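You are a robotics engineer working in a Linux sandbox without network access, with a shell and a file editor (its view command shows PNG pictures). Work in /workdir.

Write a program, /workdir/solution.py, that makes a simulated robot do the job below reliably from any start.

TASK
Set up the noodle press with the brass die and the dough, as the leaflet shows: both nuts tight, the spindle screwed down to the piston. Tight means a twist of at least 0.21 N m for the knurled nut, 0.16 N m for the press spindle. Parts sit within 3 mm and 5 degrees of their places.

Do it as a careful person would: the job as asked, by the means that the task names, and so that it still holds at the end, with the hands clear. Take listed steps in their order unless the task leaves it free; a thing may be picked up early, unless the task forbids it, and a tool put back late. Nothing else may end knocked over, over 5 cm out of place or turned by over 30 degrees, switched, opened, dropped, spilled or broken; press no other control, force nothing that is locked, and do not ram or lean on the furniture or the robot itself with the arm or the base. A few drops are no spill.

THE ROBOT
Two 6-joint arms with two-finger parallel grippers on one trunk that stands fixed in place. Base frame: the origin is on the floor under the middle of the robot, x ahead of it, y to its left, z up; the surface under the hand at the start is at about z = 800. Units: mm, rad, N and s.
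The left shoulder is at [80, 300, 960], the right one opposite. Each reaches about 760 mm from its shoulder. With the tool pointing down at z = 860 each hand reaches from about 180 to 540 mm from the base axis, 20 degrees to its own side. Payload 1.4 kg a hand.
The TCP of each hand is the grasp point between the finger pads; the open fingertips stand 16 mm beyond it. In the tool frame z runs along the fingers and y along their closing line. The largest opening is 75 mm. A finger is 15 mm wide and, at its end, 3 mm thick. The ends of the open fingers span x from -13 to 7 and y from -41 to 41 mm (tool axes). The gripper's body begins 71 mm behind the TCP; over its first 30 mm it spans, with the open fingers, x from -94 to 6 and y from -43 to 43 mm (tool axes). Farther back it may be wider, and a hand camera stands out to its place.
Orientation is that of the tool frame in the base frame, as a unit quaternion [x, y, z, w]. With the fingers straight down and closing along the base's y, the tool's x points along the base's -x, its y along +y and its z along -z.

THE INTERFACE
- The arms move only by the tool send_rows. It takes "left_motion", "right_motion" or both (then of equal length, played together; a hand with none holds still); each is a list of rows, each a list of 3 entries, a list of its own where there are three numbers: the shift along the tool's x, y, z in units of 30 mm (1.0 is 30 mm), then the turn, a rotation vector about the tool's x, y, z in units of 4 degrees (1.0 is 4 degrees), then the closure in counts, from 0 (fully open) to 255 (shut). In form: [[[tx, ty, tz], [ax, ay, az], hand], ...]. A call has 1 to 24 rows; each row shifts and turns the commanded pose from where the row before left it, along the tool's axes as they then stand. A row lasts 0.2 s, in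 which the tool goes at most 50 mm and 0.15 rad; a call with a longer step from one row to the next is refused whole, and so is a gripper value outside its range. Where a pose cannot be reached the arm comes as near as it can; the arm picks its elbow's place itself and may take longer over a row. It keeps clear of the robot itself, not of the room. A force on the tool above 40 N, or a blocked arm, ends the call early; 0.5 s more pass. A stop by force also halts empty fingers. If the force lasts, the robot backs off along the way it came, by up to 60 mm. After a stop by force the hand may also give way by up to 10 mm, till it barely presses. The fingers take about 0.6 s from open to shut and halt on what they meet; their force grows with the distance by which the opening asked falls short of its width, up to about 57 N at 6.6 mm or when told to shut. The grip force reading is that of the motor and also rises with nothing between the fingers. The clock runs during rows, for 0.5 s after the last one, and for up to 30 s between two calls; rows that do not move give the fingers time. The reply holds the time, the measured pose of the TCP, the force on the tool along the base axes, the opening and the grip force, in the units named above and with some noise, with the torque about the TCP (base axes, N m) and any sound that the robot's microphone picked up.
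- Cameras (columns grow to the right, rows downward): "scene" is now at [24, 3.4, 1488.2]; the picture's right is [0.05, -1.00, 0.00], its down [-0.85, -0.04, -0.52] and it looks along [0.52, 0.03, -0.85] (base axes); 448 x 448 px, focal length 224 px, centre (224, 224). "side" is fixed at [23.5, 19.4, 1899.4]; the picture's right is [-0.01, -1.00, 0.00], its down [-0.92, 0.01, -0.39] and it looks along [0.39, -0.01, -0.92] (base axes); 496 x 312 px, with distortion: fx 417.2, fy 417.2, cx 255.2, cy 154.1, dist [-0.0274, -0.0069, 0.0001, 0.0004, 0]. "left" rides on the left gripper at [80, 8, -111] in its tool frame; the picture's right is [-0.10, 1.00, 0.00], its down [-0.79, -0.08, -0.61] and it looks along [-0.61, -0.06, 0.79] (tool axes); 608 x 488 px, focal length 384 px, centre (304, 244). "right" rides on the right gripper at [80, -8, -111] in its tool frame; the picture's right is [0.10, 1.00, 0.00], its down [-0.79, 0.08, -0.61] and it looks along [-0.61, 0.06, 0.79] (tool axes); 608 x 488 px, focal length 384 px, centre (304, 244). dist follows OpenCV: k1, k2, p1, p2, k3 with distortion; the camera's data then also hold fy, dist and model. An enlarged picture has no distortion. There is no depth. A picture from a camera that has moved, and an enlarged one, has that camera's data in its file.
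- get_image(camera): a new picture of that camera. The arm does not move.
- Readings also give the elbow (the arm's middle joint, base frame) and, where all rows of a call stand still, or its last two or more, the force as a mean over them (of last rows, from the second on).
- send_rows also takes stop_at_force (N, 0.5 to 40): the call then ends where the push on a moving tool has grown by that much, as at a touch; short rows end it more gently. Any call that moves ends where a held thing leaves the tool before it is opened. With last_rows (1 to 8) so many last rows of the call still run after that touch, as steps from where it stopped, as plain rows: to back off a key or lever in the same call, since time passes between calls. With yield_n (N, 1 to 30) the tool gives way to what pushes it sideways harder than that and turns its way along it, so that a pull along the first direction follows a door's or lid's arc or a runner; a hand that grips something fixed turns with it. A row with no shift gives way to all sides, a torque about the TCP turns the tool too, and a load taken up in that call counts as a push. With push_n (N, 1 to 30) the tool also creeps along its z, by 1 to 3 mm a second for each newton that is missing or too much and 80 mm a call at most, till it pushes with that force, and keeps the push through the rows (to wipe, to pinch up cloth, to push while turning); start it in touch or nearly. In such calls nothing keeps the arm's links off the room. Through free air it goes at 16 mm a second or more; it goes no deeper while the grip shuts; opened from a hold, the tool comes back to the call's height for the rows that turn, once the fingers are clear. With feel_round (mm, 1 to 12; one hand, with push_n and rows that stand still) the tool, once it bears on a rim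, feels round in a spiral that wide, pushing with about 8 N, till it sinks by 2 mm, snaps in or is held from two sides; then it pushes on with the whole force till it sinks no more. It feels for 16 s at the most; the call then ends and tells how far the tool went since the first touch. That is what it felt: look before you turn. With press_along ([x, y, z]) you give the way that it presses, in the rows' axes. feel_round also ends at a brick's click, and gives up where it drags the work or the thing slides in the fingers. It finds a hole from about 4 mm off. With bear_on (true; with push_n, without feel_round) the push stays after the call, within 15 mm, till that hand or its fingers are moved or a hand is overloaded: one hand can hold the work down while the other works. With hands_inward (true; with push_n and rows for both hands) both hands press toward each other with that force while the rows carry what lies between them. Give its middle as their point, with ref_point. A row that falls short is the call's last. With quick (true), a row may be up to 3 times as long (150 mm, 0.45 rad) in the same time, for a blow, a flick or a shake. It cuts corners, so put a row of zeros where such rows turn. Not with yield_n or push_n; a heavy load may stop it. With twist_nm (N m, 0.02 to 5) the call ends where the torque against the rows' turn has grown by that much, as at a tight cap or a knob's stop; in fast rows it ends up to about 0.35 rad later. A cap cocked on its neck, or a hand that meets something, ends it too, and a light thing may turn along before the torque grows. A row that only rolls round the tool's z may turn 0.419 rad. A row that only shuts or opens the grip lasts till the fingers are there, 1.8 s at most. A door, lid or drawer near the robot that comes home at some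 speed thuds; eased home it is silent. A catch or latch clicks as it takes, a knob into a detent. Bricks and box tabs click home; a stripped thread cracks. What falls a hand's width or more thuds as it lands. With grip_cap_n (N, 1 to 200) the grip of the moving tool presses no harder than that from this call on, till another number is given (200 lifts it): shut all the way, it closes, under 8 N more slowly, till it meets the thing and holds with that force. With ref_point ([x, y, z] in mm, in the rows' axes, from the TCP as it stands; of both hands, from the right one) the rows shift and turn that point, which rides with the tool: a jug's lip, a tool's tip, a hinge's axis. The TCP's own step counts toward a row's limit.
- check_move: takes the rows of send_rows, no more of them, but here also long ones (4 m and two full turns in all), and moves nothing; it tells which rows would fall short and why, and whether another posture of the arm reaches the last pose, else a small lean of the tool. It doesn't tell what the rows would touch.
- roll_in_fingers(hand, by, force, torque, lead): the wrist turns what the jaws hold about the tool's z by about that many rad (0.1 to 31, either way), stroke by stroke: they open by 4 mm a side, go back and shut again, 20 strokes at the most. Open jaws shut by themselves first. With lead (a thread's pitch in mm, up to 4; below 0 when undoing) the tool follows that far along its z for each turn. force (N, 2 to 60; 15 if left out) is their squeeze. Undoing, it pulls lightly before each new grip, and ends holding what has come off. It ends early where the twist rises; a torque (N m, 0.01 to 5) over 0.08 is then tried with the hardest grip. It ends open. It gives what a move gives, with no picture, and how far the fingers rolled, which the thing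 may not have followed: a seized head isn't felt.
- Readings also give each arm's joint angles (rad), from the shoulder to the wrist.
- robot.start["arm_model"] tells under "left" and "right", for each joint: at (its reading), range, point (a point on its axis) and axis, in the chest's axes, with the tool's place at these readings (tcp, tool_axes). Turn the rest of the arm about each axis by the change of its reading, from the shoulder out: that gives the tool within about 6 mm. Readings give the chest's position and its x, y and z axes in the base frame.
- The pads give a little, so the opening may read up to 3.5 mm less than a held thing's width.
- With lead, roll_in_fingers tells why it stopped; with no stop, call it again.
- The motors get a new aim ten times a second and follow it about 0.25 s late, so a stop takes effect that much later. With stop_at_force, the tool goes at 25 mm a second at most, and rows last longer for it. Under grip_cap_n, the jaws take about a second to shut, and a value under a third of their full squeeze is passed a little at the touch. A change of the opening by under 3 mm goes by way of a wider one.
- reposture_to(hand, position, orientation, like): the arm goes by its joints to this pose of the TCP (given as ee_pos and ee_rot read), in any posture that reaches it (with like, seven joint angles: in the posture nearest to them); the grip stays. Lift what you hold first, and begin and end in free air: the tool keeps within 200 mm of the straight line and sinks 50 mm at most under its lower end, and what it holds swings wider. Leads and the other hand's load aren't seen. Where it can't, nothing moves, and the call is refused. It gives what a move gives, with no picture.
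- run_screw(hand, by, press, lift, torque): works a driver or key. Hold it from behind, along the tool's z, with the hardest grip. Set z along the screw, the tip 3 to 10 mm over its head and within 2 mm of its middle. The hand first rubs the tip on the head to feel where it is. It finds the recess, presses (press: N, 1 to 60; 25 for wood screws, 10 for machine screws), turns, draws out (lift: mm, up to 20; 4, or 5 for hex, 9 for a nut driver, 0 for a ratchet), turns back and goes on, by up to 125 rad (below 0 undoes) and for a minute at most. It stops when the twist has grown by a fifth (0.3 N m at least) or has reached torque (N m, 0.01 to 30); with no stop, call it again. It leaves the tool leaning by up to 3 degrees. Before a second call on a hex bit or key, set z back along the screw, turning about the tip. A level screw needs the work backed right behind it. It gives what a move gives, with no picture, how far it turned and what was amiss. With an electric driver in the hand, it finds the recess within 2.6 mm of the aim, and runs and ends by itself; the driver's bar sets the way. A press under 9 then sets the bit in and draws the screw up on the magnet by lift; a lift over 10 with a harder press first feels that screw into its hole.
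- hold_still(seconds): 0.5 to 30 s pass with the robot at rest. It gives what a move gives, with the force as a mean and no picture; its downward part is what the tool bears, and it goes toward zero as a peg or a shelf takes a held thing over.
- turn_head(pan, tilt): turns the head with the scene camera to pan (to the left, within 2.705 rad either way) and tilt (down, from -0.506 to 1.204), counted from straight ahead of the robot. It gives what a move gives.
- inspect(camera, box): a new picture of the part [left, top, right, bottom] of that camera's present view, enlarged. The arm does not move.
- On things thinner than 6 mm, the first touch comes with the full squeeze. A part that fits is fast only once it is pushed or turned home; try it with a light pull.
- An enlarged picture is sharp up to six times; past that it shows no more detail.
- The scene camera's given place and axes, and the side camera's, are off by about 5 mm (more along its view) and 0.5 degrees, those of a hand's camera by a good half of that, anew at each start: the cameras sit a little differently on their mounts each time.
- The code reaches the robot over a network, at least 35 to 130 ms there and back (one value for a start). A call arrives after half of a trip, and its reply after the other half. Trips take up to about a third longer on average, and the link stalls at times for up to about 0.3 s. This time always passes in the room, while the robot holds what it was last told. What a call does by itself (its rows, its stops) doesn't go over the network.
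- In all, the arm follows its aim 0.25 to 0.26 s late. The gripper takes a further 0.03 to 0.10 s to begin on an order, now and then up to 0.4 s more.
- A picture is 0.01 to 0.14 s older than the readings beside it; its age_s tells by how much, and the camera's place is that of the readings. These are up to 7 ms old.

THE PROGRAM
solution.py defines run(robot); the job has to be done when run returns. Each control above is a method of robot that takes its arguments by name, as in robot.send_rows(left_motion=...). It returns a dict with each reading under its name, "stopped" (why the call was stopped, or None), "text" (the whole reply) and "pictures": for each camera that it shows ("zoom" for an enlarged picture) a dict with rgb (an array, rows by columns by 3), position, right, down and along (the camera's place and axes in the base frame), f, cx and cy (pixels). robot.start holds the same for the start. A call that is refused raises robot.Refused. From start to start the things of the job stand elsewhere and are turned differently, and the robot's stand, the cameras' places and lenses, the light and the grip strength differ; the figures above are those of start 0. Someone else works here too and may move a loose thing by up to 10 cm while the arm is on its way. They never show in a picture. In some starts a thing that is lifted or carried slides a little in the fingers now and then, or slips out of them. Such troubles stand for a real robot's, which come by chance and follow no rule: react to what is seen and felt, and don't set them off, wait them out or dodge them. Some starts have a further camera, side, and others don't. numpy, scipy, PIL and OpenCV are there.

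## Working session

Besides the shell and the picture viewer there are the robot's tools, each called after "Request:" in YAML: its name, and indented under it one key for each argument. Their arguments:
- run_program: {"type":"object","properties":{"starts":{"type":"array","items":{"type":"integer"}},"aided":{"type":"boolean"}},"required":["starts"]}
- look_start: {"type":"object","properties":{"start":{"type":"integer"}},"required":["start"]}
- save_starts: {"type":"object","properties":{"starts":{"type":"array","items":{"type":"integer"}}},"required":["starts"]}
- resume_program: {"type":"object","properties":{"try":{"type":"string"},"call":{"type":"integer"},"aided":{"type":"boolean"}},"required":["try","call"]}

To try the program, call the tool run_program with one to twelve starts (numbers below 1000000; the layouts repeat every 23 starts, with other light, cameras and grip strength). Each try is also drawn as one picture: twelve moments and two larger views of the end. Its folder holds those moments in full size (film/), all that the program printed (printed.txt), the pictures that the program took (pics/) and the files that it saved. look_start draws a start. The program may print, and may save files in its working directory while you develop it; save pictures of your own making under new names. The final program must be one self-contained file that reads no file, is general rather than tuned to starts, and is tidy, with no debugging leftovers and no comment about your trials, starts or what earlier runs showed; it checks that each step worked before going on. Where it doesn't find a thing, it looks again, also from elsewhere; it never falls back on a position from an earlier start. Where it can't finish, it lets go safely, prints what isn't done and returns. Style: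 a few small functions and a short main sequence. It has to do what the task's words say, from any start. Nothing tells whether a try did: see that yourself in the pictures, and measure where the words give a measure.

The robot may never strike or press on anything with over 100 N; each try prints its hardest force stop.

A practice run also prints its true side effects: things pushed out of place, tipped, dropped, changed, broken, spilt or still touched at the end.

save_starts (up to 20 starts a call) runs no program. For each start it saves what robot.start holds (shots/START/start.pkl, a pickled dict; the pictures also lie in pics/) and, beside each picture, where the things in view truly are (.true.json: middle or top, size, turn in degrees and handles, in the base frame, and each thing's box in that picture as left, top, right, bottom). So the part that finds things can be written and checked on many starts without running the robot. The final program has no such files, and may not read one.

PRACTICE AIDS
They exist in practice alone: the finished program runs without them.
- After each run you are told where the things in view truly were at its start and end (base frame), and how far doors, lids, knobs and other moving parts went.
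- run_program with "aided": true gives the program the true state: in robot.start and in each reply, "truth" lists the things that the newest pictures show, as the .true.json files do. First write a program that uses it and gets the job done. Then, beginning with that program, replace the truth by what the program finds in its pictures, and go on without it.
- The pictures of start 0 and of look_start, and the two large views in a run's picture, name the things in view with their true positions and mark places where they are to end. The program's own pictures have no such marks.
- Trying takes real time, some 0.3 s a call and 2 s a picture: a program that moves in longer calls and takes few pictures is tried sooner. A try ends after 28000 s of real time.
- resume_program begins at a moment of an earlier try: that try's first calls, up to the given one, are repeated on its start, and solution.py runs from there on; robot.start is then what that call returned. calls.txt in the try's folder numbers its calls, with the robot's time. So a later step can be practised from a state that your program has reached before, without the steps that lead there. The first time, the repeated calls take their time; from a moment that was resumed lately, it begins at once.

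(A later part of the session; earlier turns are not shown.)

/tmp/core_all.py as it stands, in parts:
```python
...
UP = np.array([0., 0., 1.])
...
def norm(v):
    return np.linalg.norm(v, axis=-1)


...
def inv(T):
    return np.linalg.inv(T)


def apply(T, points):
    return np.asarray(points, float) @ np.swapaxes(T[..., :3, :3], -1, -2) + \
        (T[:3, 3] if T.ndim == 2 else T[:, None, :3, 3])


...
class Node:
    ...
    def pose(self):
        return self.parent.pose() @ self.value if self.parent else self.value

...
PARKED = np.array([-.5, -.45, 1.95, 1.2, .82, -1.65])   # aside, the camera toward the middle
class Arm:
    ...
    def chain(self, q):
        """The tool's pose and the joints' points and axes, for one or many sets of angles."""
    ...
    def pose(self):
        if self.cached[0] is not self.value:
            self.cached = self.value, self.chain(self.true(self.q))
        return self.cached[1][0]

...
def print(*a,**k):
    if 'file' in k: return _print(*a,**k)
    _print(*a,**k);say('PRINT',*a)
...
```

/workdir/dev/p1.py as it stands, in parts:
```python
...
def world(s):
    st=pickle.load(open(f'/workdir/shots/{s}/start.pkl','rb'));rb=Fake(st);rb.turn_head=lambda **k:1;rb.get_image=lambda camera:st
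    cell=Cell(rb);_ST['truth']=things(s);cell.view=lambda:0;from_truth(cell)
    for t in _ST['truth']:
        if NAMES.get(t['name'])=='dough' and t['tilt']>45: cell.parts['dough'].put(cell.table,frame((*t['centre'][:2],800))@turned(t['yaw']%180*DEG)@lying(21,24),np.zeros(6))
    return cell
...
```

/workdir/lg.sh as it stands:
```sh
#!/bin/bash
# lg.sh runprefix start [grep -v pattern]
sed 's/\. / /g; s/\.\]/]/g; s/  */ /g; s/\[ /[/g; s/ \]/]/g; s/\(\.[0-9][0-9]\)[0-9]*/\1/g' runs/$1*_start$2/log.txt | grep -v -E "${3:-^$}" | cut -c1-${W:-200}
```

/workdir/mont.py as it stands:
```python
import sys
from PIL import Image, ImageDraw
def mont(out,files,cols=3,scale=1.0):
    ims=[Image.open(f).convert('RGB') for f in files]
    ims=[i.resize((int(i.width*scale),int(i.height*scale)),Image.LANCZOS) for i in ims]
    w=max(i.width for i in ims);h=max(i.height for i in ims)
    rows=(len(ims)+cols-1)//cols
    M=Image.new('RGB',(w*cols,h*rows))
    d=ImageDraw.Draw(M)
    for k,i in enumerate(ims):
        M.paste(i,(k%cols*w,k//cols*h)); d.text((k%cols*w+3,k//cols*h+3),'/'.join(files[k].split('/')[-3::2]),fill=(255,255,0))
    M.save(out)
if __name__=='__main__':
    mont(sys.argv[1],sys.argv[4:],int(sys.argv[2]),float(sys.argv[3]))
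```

View /workdir/v/a.png

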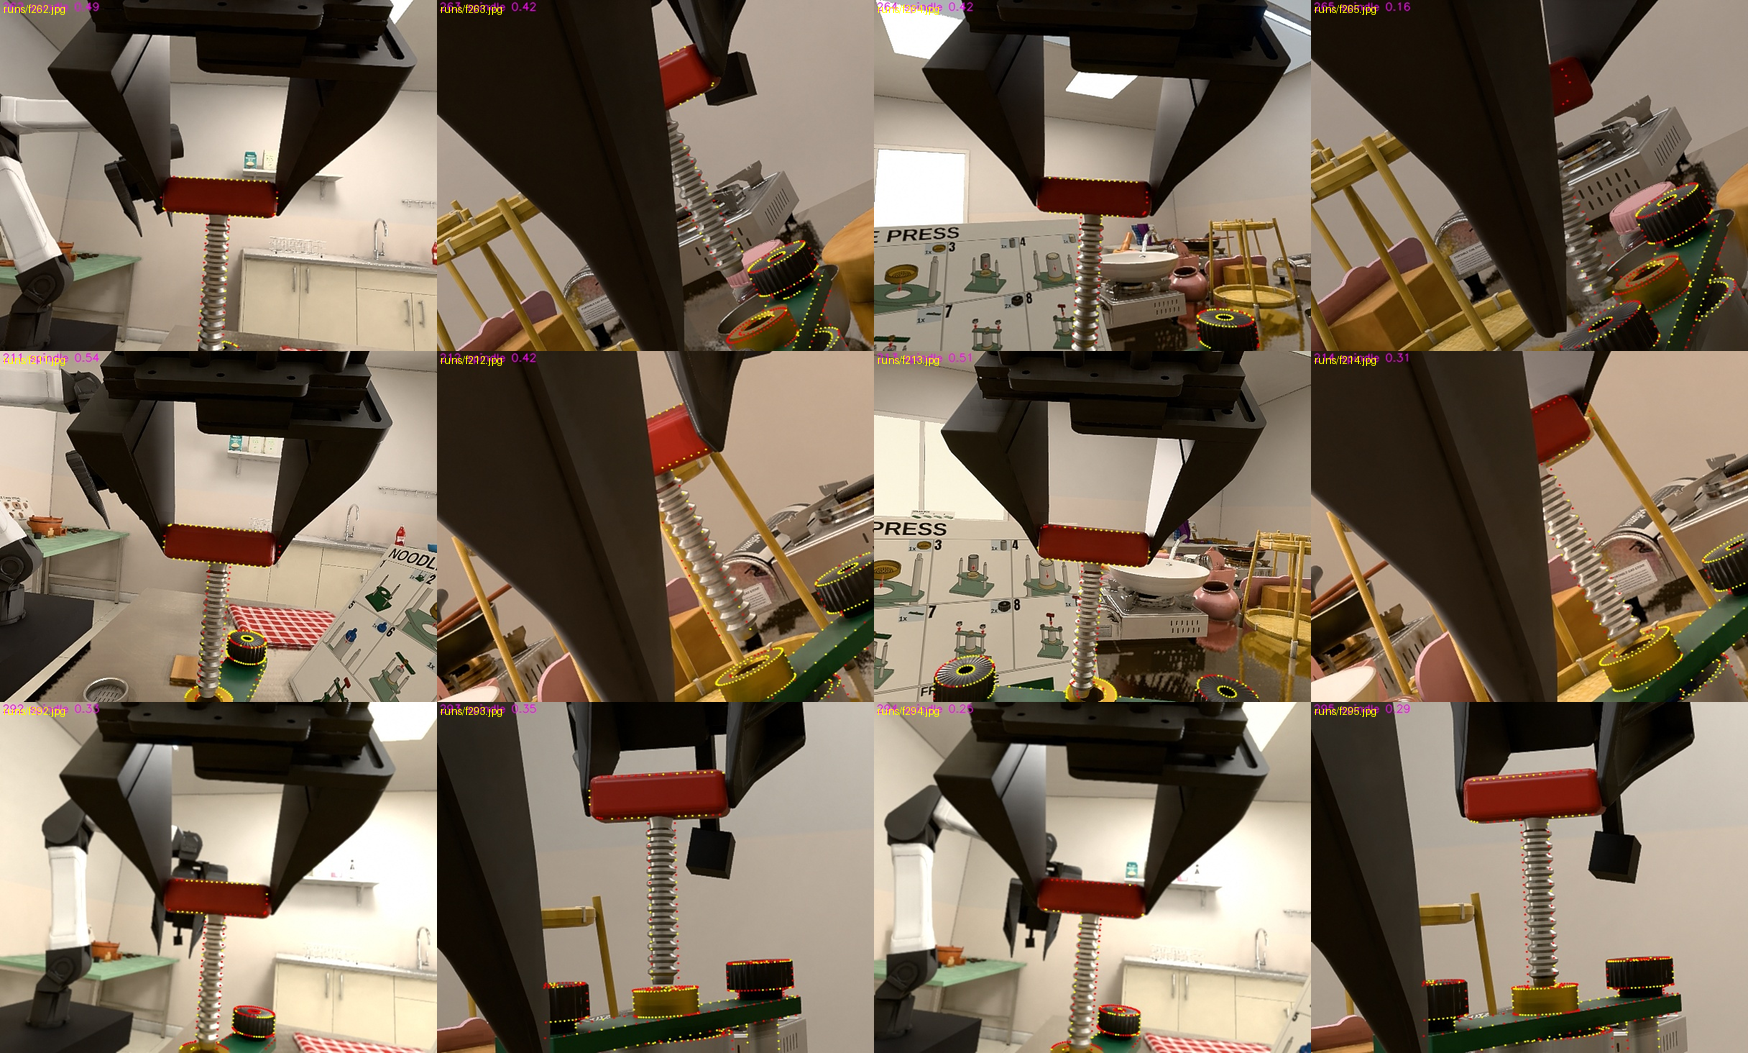

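```bash
cd /workdir; W=110 ./lg.sh 022 27 'CHECK|SURVEY' | sed -n '/#100 /,/#147 PLACE/p' | sed 's/^ *//' | tail -22;  W=110 ./lg.sh 022 28 'CHECK|SURVEY' | sed '/#170 PLACE/q' | sed 's/^ *//' | tail -10; W=110 ./lg.sh 022 32 'CHECK|SURVEY' | sed '/#264 PLACE/q' | sed 's/^ *//' | tail -6; W=110 ./lg.sh 022 27 'CHECK|SURVEY' | sed '/#515 PLACE/q' | sed 's/^ *//' | tail -7
```

```text
287 #121 fit 37 r f2221 die+ q 0.42 own 0.29 z 2.0 [-0.1 0.3 0.2] [-0 0.1 0]
295 #122 line_up 1 1.4 -> 0.3
295 #123 fit 38 l f383 die+ q 0.48 own 0.40 z 2.0W [0.7 -0.3 3.2] [-0 -0.5 -0]
295 #124 fit 39 r f2221 die+ q 0.48 own 0.43 z 1.5W [0.3 0.9 5.8] [-0 -0 -0.1]
307 #128 line_up 4 3.7 -> 0.1
307 #129 fit 40 l f383 die+ q 0.49 own 0.45 z 2.8 [-1.5 3 2.8] [0.4 0.2 0.1]
307 #130 fit 41 r f2221 die+ q 0.47 own 0.40 z 1.2 [-0.1 0.1 0.1] [-0.1 0 0]
313 #131 line_up 1 3.4 -> 0.6
313 #132 fit 42 l f383 die+ q 0.43 own 0.45 z 3.1 [0 0 0] [0.6 -0.4 -0.2]
313 #133 fit 43 r f2243 die+ q 0.51 own 0.50 z 0.8W [-0.2 -0.9 2.5] [-0 0.1 0.1]
325 #136 fit 44 l f383 die+ q 0.41 own 0.32 z 3.0 [-0 1.1 0.8] [-0.9 -1.2 0.5]
325 #137 fit 45 r f2152 die+ q 0.52 own 0.50 z 1.2W [0.7 -1.2 2.5] [0.1 -0.1 -0]
331 #138 grip 72 -> 71.9 0.1 F [-1.2 1.4 -0.3]
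339 #144 fit 46 s f1154 die+ q 0.62 own 0.65 z 1.1 [-0.1 0.9 0.2] [0 -0 -0.1]
339 #144 fit 47 l f2046 die+ q 0.54 own 0.58 z 6.0 [2 6.9 -2.1] [1.6 7.3 -1.9]
339 #144 fit 48 r f1977 die+ q 0.44 own 0.61 z 6.0W [5.5 -10.9 7.2] [5.2 -8.1 0.2]
339 #144 PLACE die False [5.9 -1.5 75.1] tilt 0.4
339 #144 PRINT trouble: the die is not seated
339 #147 fit 49 s f1154 die+ q 0.62 own 0.81 z 1.3W [5.3 0.6 -1.1] [0 -0 -0.3]
339 #147 fit 50 l f2013 die+ q 0.45 own 0.58 z 2.0 [-1.3 3.6 -2.1] [-0.1 0.1 -0.5]
339 #147 fit 51 r f1994 die+ q 0.48 own 0.60 z 4.9W [0.7 -2.7 7] [0.4 -1 0.5]
339 #147 PLACE die False [5.5 -1.4 76.1] tilt 0.3
361 #159 line_up 1 1.3 -> 0.1
361 #160 fit 48 l f383 barrel+ q 0.57 own 0.67 z 3.0 [0 0 0] [-0.6 0.3 0.2]
361 #161 fit 49 r f1794 barrel+ q 0.52 own 0.44 z 1.1 [0.1 0.1 0] [0 0 0]
366 #163 fit 50 l f383 barrel+ q 0.58 own 0.72 z 3.6 [0.1 0 0.2] [-0.8 -0.1 -0]
366 #164 fit 51 r f1794 barrel+ q 0.51 own 0.53 z 1.1 [-0 0.3 0] [0 0 0]
370 #165 grip 64 -> 64.7 0.1 F [-4.3 2.2 -1.3]
376 #170 fit 52 s f1132 barrel+ q 0.50 own 0.56 z 1.4 [-0.8 0.9 0.3] [-0 0 -0.1]
376 #170 fit 53 l f1780 barrel+ q 0.51 own 0.73 z 1.8W [0.9 -0 -1.8] [0.4 -0.7 -1.7]
376 #170 fit 54 r f1654 barrel+ q 0.57 own 0.76 z 1.1W [0.4 -0.6 3.3] [0 -0 0]
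376 #170 PLACE barrel False [0.6 3.6 87.6] tilt 0.1
497 #257 fit 84 l f2333 piston+ q 0.48 own 0.44 z 1.7 [0.3 0.1 0.1] [0.1 -0 -0]
503 #259 grip 28 -> 27.7 0.1 F [-1.7 -0.4 -0.7]
508 #264 fit 85 s f1277 piston+ q 0.45 own 0.32 z 1.4 [0.9 0.4 -0.2] [-0 0 -0.2]
508 #264 fit 86 l f2309 piston+ q 0.52 own 0.41 z 0.7W [0.4 0.9 0.1] [-0 -0 0]
508 #264 fit 87 r f1741 piston+ q 0.43 own 0.50 z 1.5W [0.2 1.1 3] [-0.3 -0.1 0.3]
508 #264 PLACE piston False [0.2 2.1 136.9] tilt 7.8
1014 #506 fit 173 r f383 yoke+ q 0.45 own 0.58 z 1.5 [0.3 -0 -0.3] [0.2 -0.1 -0.1]
1014 #507 fit 174 l f1609 yoke+ q 0.44 own 0.44 z 3.3 [0.2 -0.9 0] [0.1 -0 0]
1020 #509 grip 38 -> 37.9 0.1 F [-1.7 -1.1 -0.2]
1028 #515 fit 175 s f1109 yoke+ q 0.56 own 0.62 z 0.9 [0.3 -0.3 -0.2] [0 -0 0]
1028 #515 fit 176 l f1388 yoke+ q 0.41 own 0.51 z 2.6W [2 2.2 0.7] [0.4 2.1 0.4]
1028 #515 fit 177 r f1728 yoke+ q 0.38 own 0.43 z 2.0W [1.4 0.2 4.8] [1.1 0.5 0.7]
1028 #515 PLACE yoke False [3.7 -1.5 173.7] tilt 0.1
```

```bash
cd /workdir/dev; cat > p5.py <<'E'
from p1 import *
import builtins
for s in (0,2,7,13,18):
  cell=world(s)
  for arm in cell.arms:
    out=[]
    for w,t in ((.28,(-.5,0,.866)),(.28,(-.25,0,.97)),(np.array([.2,.2,.3,.33,.55,.3]),(-.25,0,.97))):
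        q=PARKED+w*np.random.default_rng(0).uniform(-1,1,(4000,6));cost=norm(q-PARKED)/8
        seen=apply(inv(arm.chain(q)[0]),[apply(cell.parts['stand'].pose(),170*UP)])[:,0]-arm.mount[:3,3]
        d=seen/norm(seen)[:,None];cost+=norm(d-t);k=cost.argmin();T=arm.chain(q[k])[0]
        out.append('%s q%s tcp%s'%(d[k],q[k],T[:3,3].round()))
    builtins.print(s,arm.name[0],*out[::2])
builtins.print(cell.arms[0].chain(PARKED)[1].round(),cell.arms[1].chain(PARKED)[1].round(),cell.arms[1].chain(np.array([1.2628,0.8409,1.2827,0.0099,1.7239,0.058]))[1].round())
E
python3 p5.py | sed 's/  */ /g'; grep -o 'out of reach[^"]*' -rh /workdir/runs/0*/printed.txt | head -3
```

```text
0 l [-0.5 -0. 0.87] q[-0.4 -0.64 1.96 1.33 0.84 -1.77] tcp[ 275. 305. 1095.] [-0.25 0. 0.97] q[-0.36 -0.3 1.85 1.42 0.51 -1.88] tcp[ 321. 265. 1090.]
0 r [-0.51 0.01 0.86] q[-0.3 -0.45 2.07 1.1 0.73 -1.72] tcp[ 325. -284. 1050.] [-0.24 0.01 0.97] q[-0.35 -0.56 1.88 1.43 0.57 -1.56] tcp[ 267. -252. 1117.]
2 l [-0.5 -0.01 0.87] q[-0.33 -0.45 1.99 1.24 0.76 -1.58] tcp[ 303. 287. 1059.] [-0.26 -0. 0.97] q[-0.33 -0.45 1.99 1.27 0.5 -1.86] tcp[ 312. 254. 1088.]
2 r [-0.5 0.01 0.87] q[-0.26 -0.5 1.89 1.26 0.91 -1.56] tcp[ 303. -295. 1090.] [-0.27 -0.01 0.96] q[-0.41 -0.57 2. 1.33 0.56 -1.75] tcp[ 283. -269. 1094.]
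7 l [-0.49 0. 0.87] q[-0.39 -0.42 1.85 1.21 0.73 -1.88] tcp[ 340. 313. 1111.] [-0.25 -0.01 0.97] q[-0.44 -0.39 1.94 1.32 0.42 -1.68] tcp[ 312. 271. 1094.]
7 r [-0.5 -0.02 0.87] q[-0.4 -0.49 1.91 1.12 0.98 -1.64] tcp[ 327. -351. 1097.] [-0.26 0. 0.97] q[-0.56 -0.44 1.89 1.26 0.6 -1.81] tcp[ 322. -330. 1108.]
13 l [-0.5 -0.02 0.86] q[-0.31 -0.34 1.97 1.35 0.7 -1.63] tcp[ 295. 271. 1042.] [-0.24 -0. 0.97] q[-0.31 -0.5 1.95 1.44 0.49 -1.42] tcp[ 262. 232. 1095.]
13 r [-0.49 -0.01 0.87] q[-0.35 -0.48 2.04 1.3 0.76 -1.62] tcp[ 285. -287. 1047.] [-0.26 0. 0.97] q[-0.4 -0.44 2.14 1.24 0.41 -1.56] tcp[ 291. -251. 1049.]
18 l [-0.49 0. 0.87] q[-0.36 -0.39 1.98 1.1 0.79 -1.76] tcp[ 342. 314. 1062.] [-0.25 -0.01 0.97] q[-0.34 -0.53 1.91 1.24 0.66 -1.68] tcp[ 306. 275. 1114.]
18 r [-0.5 0. 0.86] q[-0.36 -0.41 1.87 1.32 0.78 -1.72] tcp[ 311. -299. 1084.] [-0.24 0.01 0.97] q[-0.3 -0.64 1.81 1.42 0.64 -1.61] tcp[ 259. -250. 1146.]
[[ 60. 300. 919.]
 [ 78. 310. 960.]
 [ -23. 255. 1198.]
 [ 188. 370. 1275.]
 [ 247. 402. 1225.]
 [ 237. 369. 1185.]] [[ 60. -300. 919.]
 [ 78. -310. 960.]
 [ -23. -255. 1198.]
 [ 188. -370. 1275.]
 [ 247. -402. 1225.]
 [ 237. -369. 1185.]] [[ 60. -300. 919.]
 [ 66. -281. 960.]
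 [ 126. -93. 1136.]
 [ 198. 135. 1058.]
 [ 224. 215. 1052.]
 [ 232. 221. 1000.]]
out of reach, approached as far as the arm can: row 4 (row 4: the arm would meet the robot's body; short by 7.0 mm and 0.0 rad)
out of reach, approached as far as the arm can': 
```

```bash
cd /workdir; W=120 ./lg.sh 022 25 'CHECK|SURVEY' | sed -n '/#98 /,/#112 /p' | sed 's/^ *//' | head -9; W=120 ./lg.sh 022 32 'CHECK|SURVEY' | sed -n '/#22[6-9] /,/#238 /p' | sed 's/^ *//' | head -9;  W=220 ./lg.sh 022 23 'CHECK' | sed -n '/#45[0-5] /,/#47[2-9] /p' | sed 's/^ *//' | head -16; echo; W=120 ./lg.sh 022 25 'CHECK|SURVEY' | sed '/missed/q' | tail -9;  W=120 ./lg.sh 022 33 'CHECK|SURVEY' | sed '/cannot reach/q' | tail -22
```

```text
188 #98 line_up 1 2.4 -> 1.2
188 #99 fit 23 r f383 barrel q 0.80 own 0.80 z 1.1 [-0.1 0.3 -0.3]
194 #102 lower 3 [-0.9 2.2 2.3]
195 #103 grip 55.5 -> 56.1 0.1 F [-1.1 -0.9 -0.1]
197 #104 STOP stopped in row 1 (right hand): the held thing left the tool; the comma
197 #105 grip 50.5 -> 51.0 5.8 F [0.8 0.3 0.6]
198 #106 grip 0 -> 50.7 39.2 F [0.2 0 1.3]
200 #108 fit 24 r f383 barrel q 0.80 own 0.80 z 1.3 [0.9 -0.3 -1.7]
206 #110 fit 25 r f383 barrel+ q 0.60 own 0.79 z 3.5 [-0 -0 -0.3] [-3.5 -1.5 -0.6]
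445 #227 fit 72 r f383 piston q 0.46 own 0.46 z 2.0 [-1.9 -0.3 1.5]
448 #228 line_up 1 3.7 -> 1.0
448 #229 fit 73 r f383 piston q 0.52 own 0.52 z 0.7 [0.7 0.1 0.1]
450 #230 lower 1 [-1.5 0.7 1.1]
452 #231 grip 19.5 -> 20.9 0.1 F [-1.1 -0.6 0.1]
454 #232 STOP stopped in row 1 (right hand): the held thing left the tool; the comma
455 #233 grip 14.5 -> 14.5 47.7 F [-0.5 -0.1 0]
457 #234 grip 0 -> 14.5 28.2 F [-1.3 0 0.3]
459 #236 fit 74 r f383 piston q 0.59 own 0.59 z 0.5 [0.5 0.1 0.4]
942 #450 fit 148 l f383 dough q 0.66 own 0.66 z 2.2 [2 -0.6 -0.8]
945 #451 lower 1 [0.8 -0.5 1.8]
948 #452 grip 45.5 -> 47.9 0.0 F [-2.3 -0.6 0.3]
950 #453 grip 40.5 -> 40.9 56.1 F [-2.3 -1 1.2]
951 #454 grip 0 -> 41.1 15.5 F [-2 -0.9 1.6]
953 #456 fit 149 l f383 dough q 0.71 own 0.71 z 0.9 [-0.6 -0.8 -0.1]
957 #457 STOP stopped in row 12 (left hand): the held thing left the tool; the comma
957 #457 SOUND thud None
958 #458 PRINT trouble: the left hand was stopped on its way
960 #459 PRINT trouble: the dough slipped out
963 #469 SURVEY 22s dough 24 [518 447] dough 70 [498 169] unknown []
963 #470 PLAN dough 0.90 left 52 
963 #471 fit 150 r f383 stand+ q 0.58 own 0.62 z 3.0 [-0.6 -0 0] [-0.6 0 0]
990 #472 grip 72 -> 71.3 0.1 F [0.5 0.6 0.6]

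 66 #22 fit 1 l f383 stand q 0.64 own 0.64 z 2.4 [-0.9 -2.1 1.4]
 69 #23 grip 75 -> 75.1 0.1 F [-1.6 1.9 -1.9]
 72 #25 fit 2 l f383 die q 0.51 own 0.51 z 2.7 [-5.2 -1.6 5.4]
 77 #27 fit 3 l f383 die q 0.58 own 0.58 z 1.5 [-1 -0.2 1.7]
 81 #29 lower 2 [-5 -0.5 0]
 82 #30 grip 63.5 -> 63.7 0.0 F [-0.6 0.3 2.1]
 83 #31 grip 58.5 -> 59.1 0.6 F [-0.9 0.4 2.6]
 86 #32 grip 0 -> 18.0 31.0 F [-1.2 -0.1 5]
 86 #32 PRINT trouble: the grip on the die missed
 1389 #712 grip 0 -> 55.6 54.1 F [-1.3 0 1.5]
 1391 #714 fit 209 r f383 spindle q 0.38 own 0.38 z 2.0 [-1.2 1.3 1]
 1398 #716 fit 210 r f383 spindle+ q 0.46 own 0.46 z 1.4 [-1.4 0.1 0.5] [0 0 0]
 1398 #717 fit 211 l f1835 spindle+ q 0.44 own 0.33 z 2.4W [-9.2 0.2 2.1] [-0.2 0.4 0.4]
 1404 #719 fit 212 r f383 spindle+ q 0.45 own 0.45 z 1.9W [-4.2 0.2 5.3] [-0.7 1.7 0.9]
 1404 #720 fit 213 l f2256 spindle+ q 0.54 own 0.30 z 2.0W [4.4 -4 -1.2] [0 0 0.1]
 1428 #729 line_up 9 9.7 -> 1.7
 1428 #730 fit 214 r f383 spindle+ q 0.47 own 0.49 z 2.7W [4.4 2.5 -1.5] [1.7 -1.5 -2]
 1428 #731 fit 215 l f2265 spindle+ q 0.52 own 0.24 z 1.7 [-0.7 0 0.8] [-0.3 0 0.1]
 1452 #740 line_up 9 3.5 -> 4.0
 1452 #741 fit 216 r f383 spindle+ q 0.45 own 0.43 z 2.1 [-0 0 0.1] [0.2 0.4 1]
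 1452 #742 fit 217 l f2287 spindle+ q 0.55 own 0.40 z 1.4W [-2.4 0.6 -0.3] [-0.3 -0 0.1]
 1466 #746 line_up 4 6.1 -> 0.8
 1466 #747 fit 218 r f383 spindle+ q 0.48 own 0.46 z 2.4W [-3.6 -0.1 -0] [1.7 0.3 1.1]
 1466 #748 fit 219 l f2283 spindle+ q 0.54 own 0.24 z 2.0 [0.9 -0.4 -1.7] [-0.1 0.1 0.1]
 1490 #757 line_up 9 4.1 -> 1.5
 1490 #758 fit 220 r f383 spindle+ q 0.49 own 0.48 z 0.7W [1.4 0.3 -1.1] [0.1 -0.2 -0.4]
 1490 #759 fit 221 l f2243 spindle+ q 0.56 own 0.42 z 1.4W [-3 1 1.4] [0.3 0.1 0.1]
 1502 #761 swing 15 did -100 M 0.07 
 1504 #763 fit 222 r f383 spindle+ q 0.47 own 0.47 z 1.3W [-2.3 -0.3 3.2] [-2.1 -0 1.1]
 1504 #764 fit 223 l f2243 spindle+ q 0.54 own 0.32 z 2.6 [1.3 -0.9 2.1] [-0.1 0.1 0.1]
 1504 #764 PRINT trouble: the right hand cannot reach
```

```bash
cd /workdir; awk '$1>=26 && $1<=30' runs/022_start25/joints.txt | cut -d' ' -f1,3-17; echo; awk '$1>=718 && $1<=740' runs/022_start33/joints.txt | awk '{printf "%s  J2 %.3f %.3f  J3 %.3f %.3f  J4 %.3f %.3f (%.3f) J5 %.3f %.3f (%.3f) J6 %.3f %.3f\n",$1,$4,$10,$5,$11,$6,$12,$6-$12,$7,$13,$7-$13,$8,$14}'
```

```text
26 -0.1238 0.0608 2.346 0.6681 1.071 -1.6745 -0.1258 0.047 2.323 0.691 1.0538 -1.6509 0.4 0.8 1.0
28 -0.1265 0.1718 2.3226 0.6866 1.0541 -1.6529 -0.1274 0.1397 2.3234 0.7092 1.0472 -1.648 0.1 0.6 3.8
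29 -0.1283 0.1835 2.3202 0.7025 1.0525 -1.65 -0.1293 0.1601 2.3228 0.7145 1.0454 -1.6489 -0.8 -1.0 1.7
30 -0.1283 0.1835 2.3202 0.7025 1.0525 -1.65 -0.1273 0.1602 2.3226 0.7142 1.0453 -1.648 -0.6 0.3 2.1

718  J2 0.615 0.649  J3 0.973 0.979  J4 0.530 0.550 (-0.020) J5 0.515 0.538 (-0.023) J6 -0.596 -0.604
721  J2 0.646 0.648  J3 0.968 0.983  J4 0.621 0.571 (0.050) J5 0.582 0.546 (0.036) J6 -0.605 -0.604
722  J2 0.644 0.648  J3 0.971 0.983  J4 0.629 0.573 (0.057) J5 0.590 0.550 (0.040) J6 -0.605 -0.604
723  J2 0.644 0.648  J3 0.972 0.977  J4 0.639 0.585 (0.054) J5 0.598 0.559 (0.039) J6 -0.605 -0.604
724  J2 0.644 0.648  J3 0.970 0.977  J4 0.651 0.586 (0.065) J5 0.608 0.560 (0.048) J6 -0.605 -0.604
725  J2 0.644 0.647  J3 0.970 0.977  J4 0.659 0.587 (0.072) J5 0.614 0.563 (0.050) J6 -0.605 -0.604
726  J2 0.643 0.647  J3 0.970 0.976  J4 0.665 0.593 (0.071) J5 0.619 0.567 (0.052) J6 -0.605 -0.604
727  J2 0.642 0.647  J3 0.969 0.972  J4 0.668 0.600 (0.069) J5 0.623 0.570 (0.052) J6 -0.605 -0.604
728  J2 0.643 0.646  J3 0.965 0.973  J4 0.672 0.601 (0.072) J5 0.623 0.572 (0.051) J6 -0.605 -0.604
729  J2 0.642 0.645  J3 0.965 0.973  J4 0.673 0.601 (0.073) J5 0.623 0.574 (0.049) J6 -0.605 -0.604
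732  J2 0.641 0.644  J3 0.967 0.970  J4 0.654 0.604 (0.050) J5 0.588 0.582 (0.006) J6 -0.605 -0.604
733  J2 0.640 0.644  J3 0.963 0.969  J4 0.652 0.607 (0.045) J5 0.613 0.579 (0.033) J6 -0.605 -0.604
734  J2 0.640 0.644  J3 0.962 0.970  J4 0.647 0.609 (0.037) J5 0.612 0.578 (0.034) J6 -0.605 -0.604
735  J2 0.640 0.644  J3 0.963 0.969  J4 0.640 0.606 (0.034) J5 0.615 0.585 (0.030) J6 -0.605 -0.604
736  J2 0.640 0.644  J3 0.962 0.969  J4 0.637 0.606 (0.031) J5 0.593 0.583 (0.010) J6 -0.605 -0.604
737  J2 0.640 0.643  J3 0.962 0.969  J4 0.632 0.606 (0.026) J5 0.591 0.585 (0.006) J6 -0.605 -0.604
738  J2 0.639 0.644  J3 0.962 0.969  J4 0.628 0.606 (0.022) J5 0.616 0.587 (0.029) J6 -0.605 -0.604
739  J2 0.640 0.644  J3 0.961 0.969  J4 0.624 0.606 (0.019) J5 0.594 0.586 (0.008) J6 -0.605 -0.604
740  J2 0.640 0.643  J3 0.962 0.962  J4 0.621 0.621 (0.000) J5 0.620 0.606 (0.014) J6 -0.606 -0.606
```

```bash
cd /workdir; a=runs/022_start33; python3 mont.py v/a.png 4 0.72 $a/f210.jpg $a/f211.jpg $a/f212.jpg $a/f213.jpg $a/f214.jpg $a/f215.jpg $a/f222.jpg $a/f223.jpg;  awk '$1>=712 && $1<=718' $a/joints.txt | cut -d' ' -f1,3-17
```

```text
712 0.133 0.5863 1.9946 -0.6735 1.3332 -0.0917 0.1306 0.5631 1.9978 -0.6792 1.33 -0.0931 -1.3 0.0 1.5
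713 0.1316 0.4084 1.9131 -0.4589 1.3313 -0.0937 0.1309 0.4457 1.9414 -0.4678 1.3317 -0.0929 -0.5 0.4 -2.0
715 0.3188 0.7179 0.7117 0.8127 0.5573 -0.6715 0.3121 0.6964 0.747 0.7908 0.579 -0.66 -1.5 -0.6 -2.4
718 0.289 0.6149 0.9733 0.5305 0.5154 -0.5963 0.2978 0.6492 0.9794 0.5502 0.538 -0.6041 5.0 1.5 0.7
```

View /workdir/v/a.png

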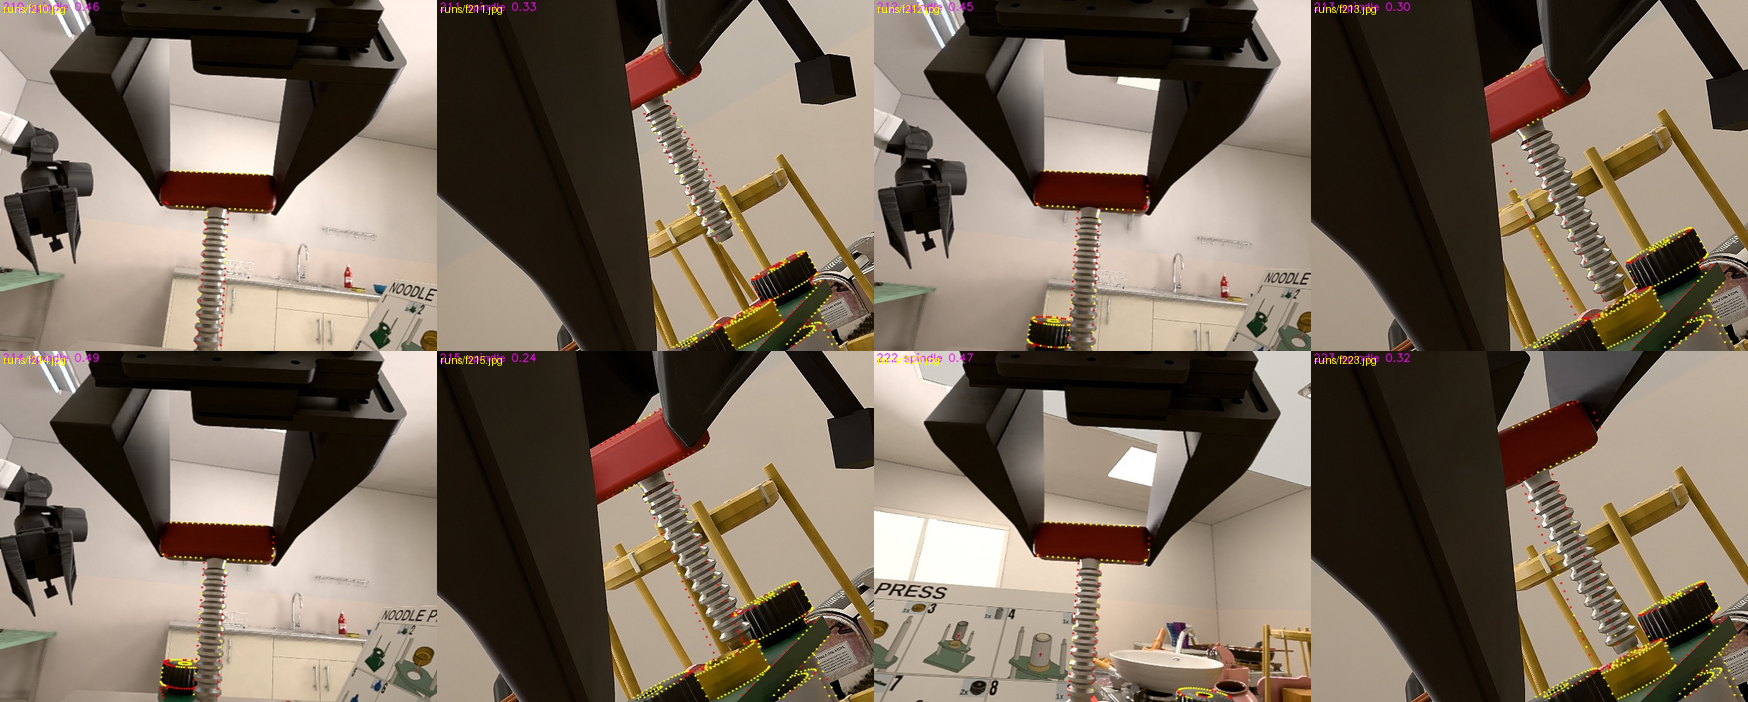

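```bash
cd /workdir; a=runs/022_start25; python3 - <<'E'
import cv2,numpy as np
r='/workdir/runs/022_start25/'
m=cv2.imread(r+'mosaic0.jpg');print(m.shape)
m=cv2.resize(m,None,fx=488/m.shape[0],fy=488/m.shape[0],interpolation=cv2.INTER_AREA)
cv2.imwrite('/workdir/v/a.png',np.hstack([cv2.imread(r+'f003.jpg'),m]))
E
```

```text
(896, 1792, 3)
```

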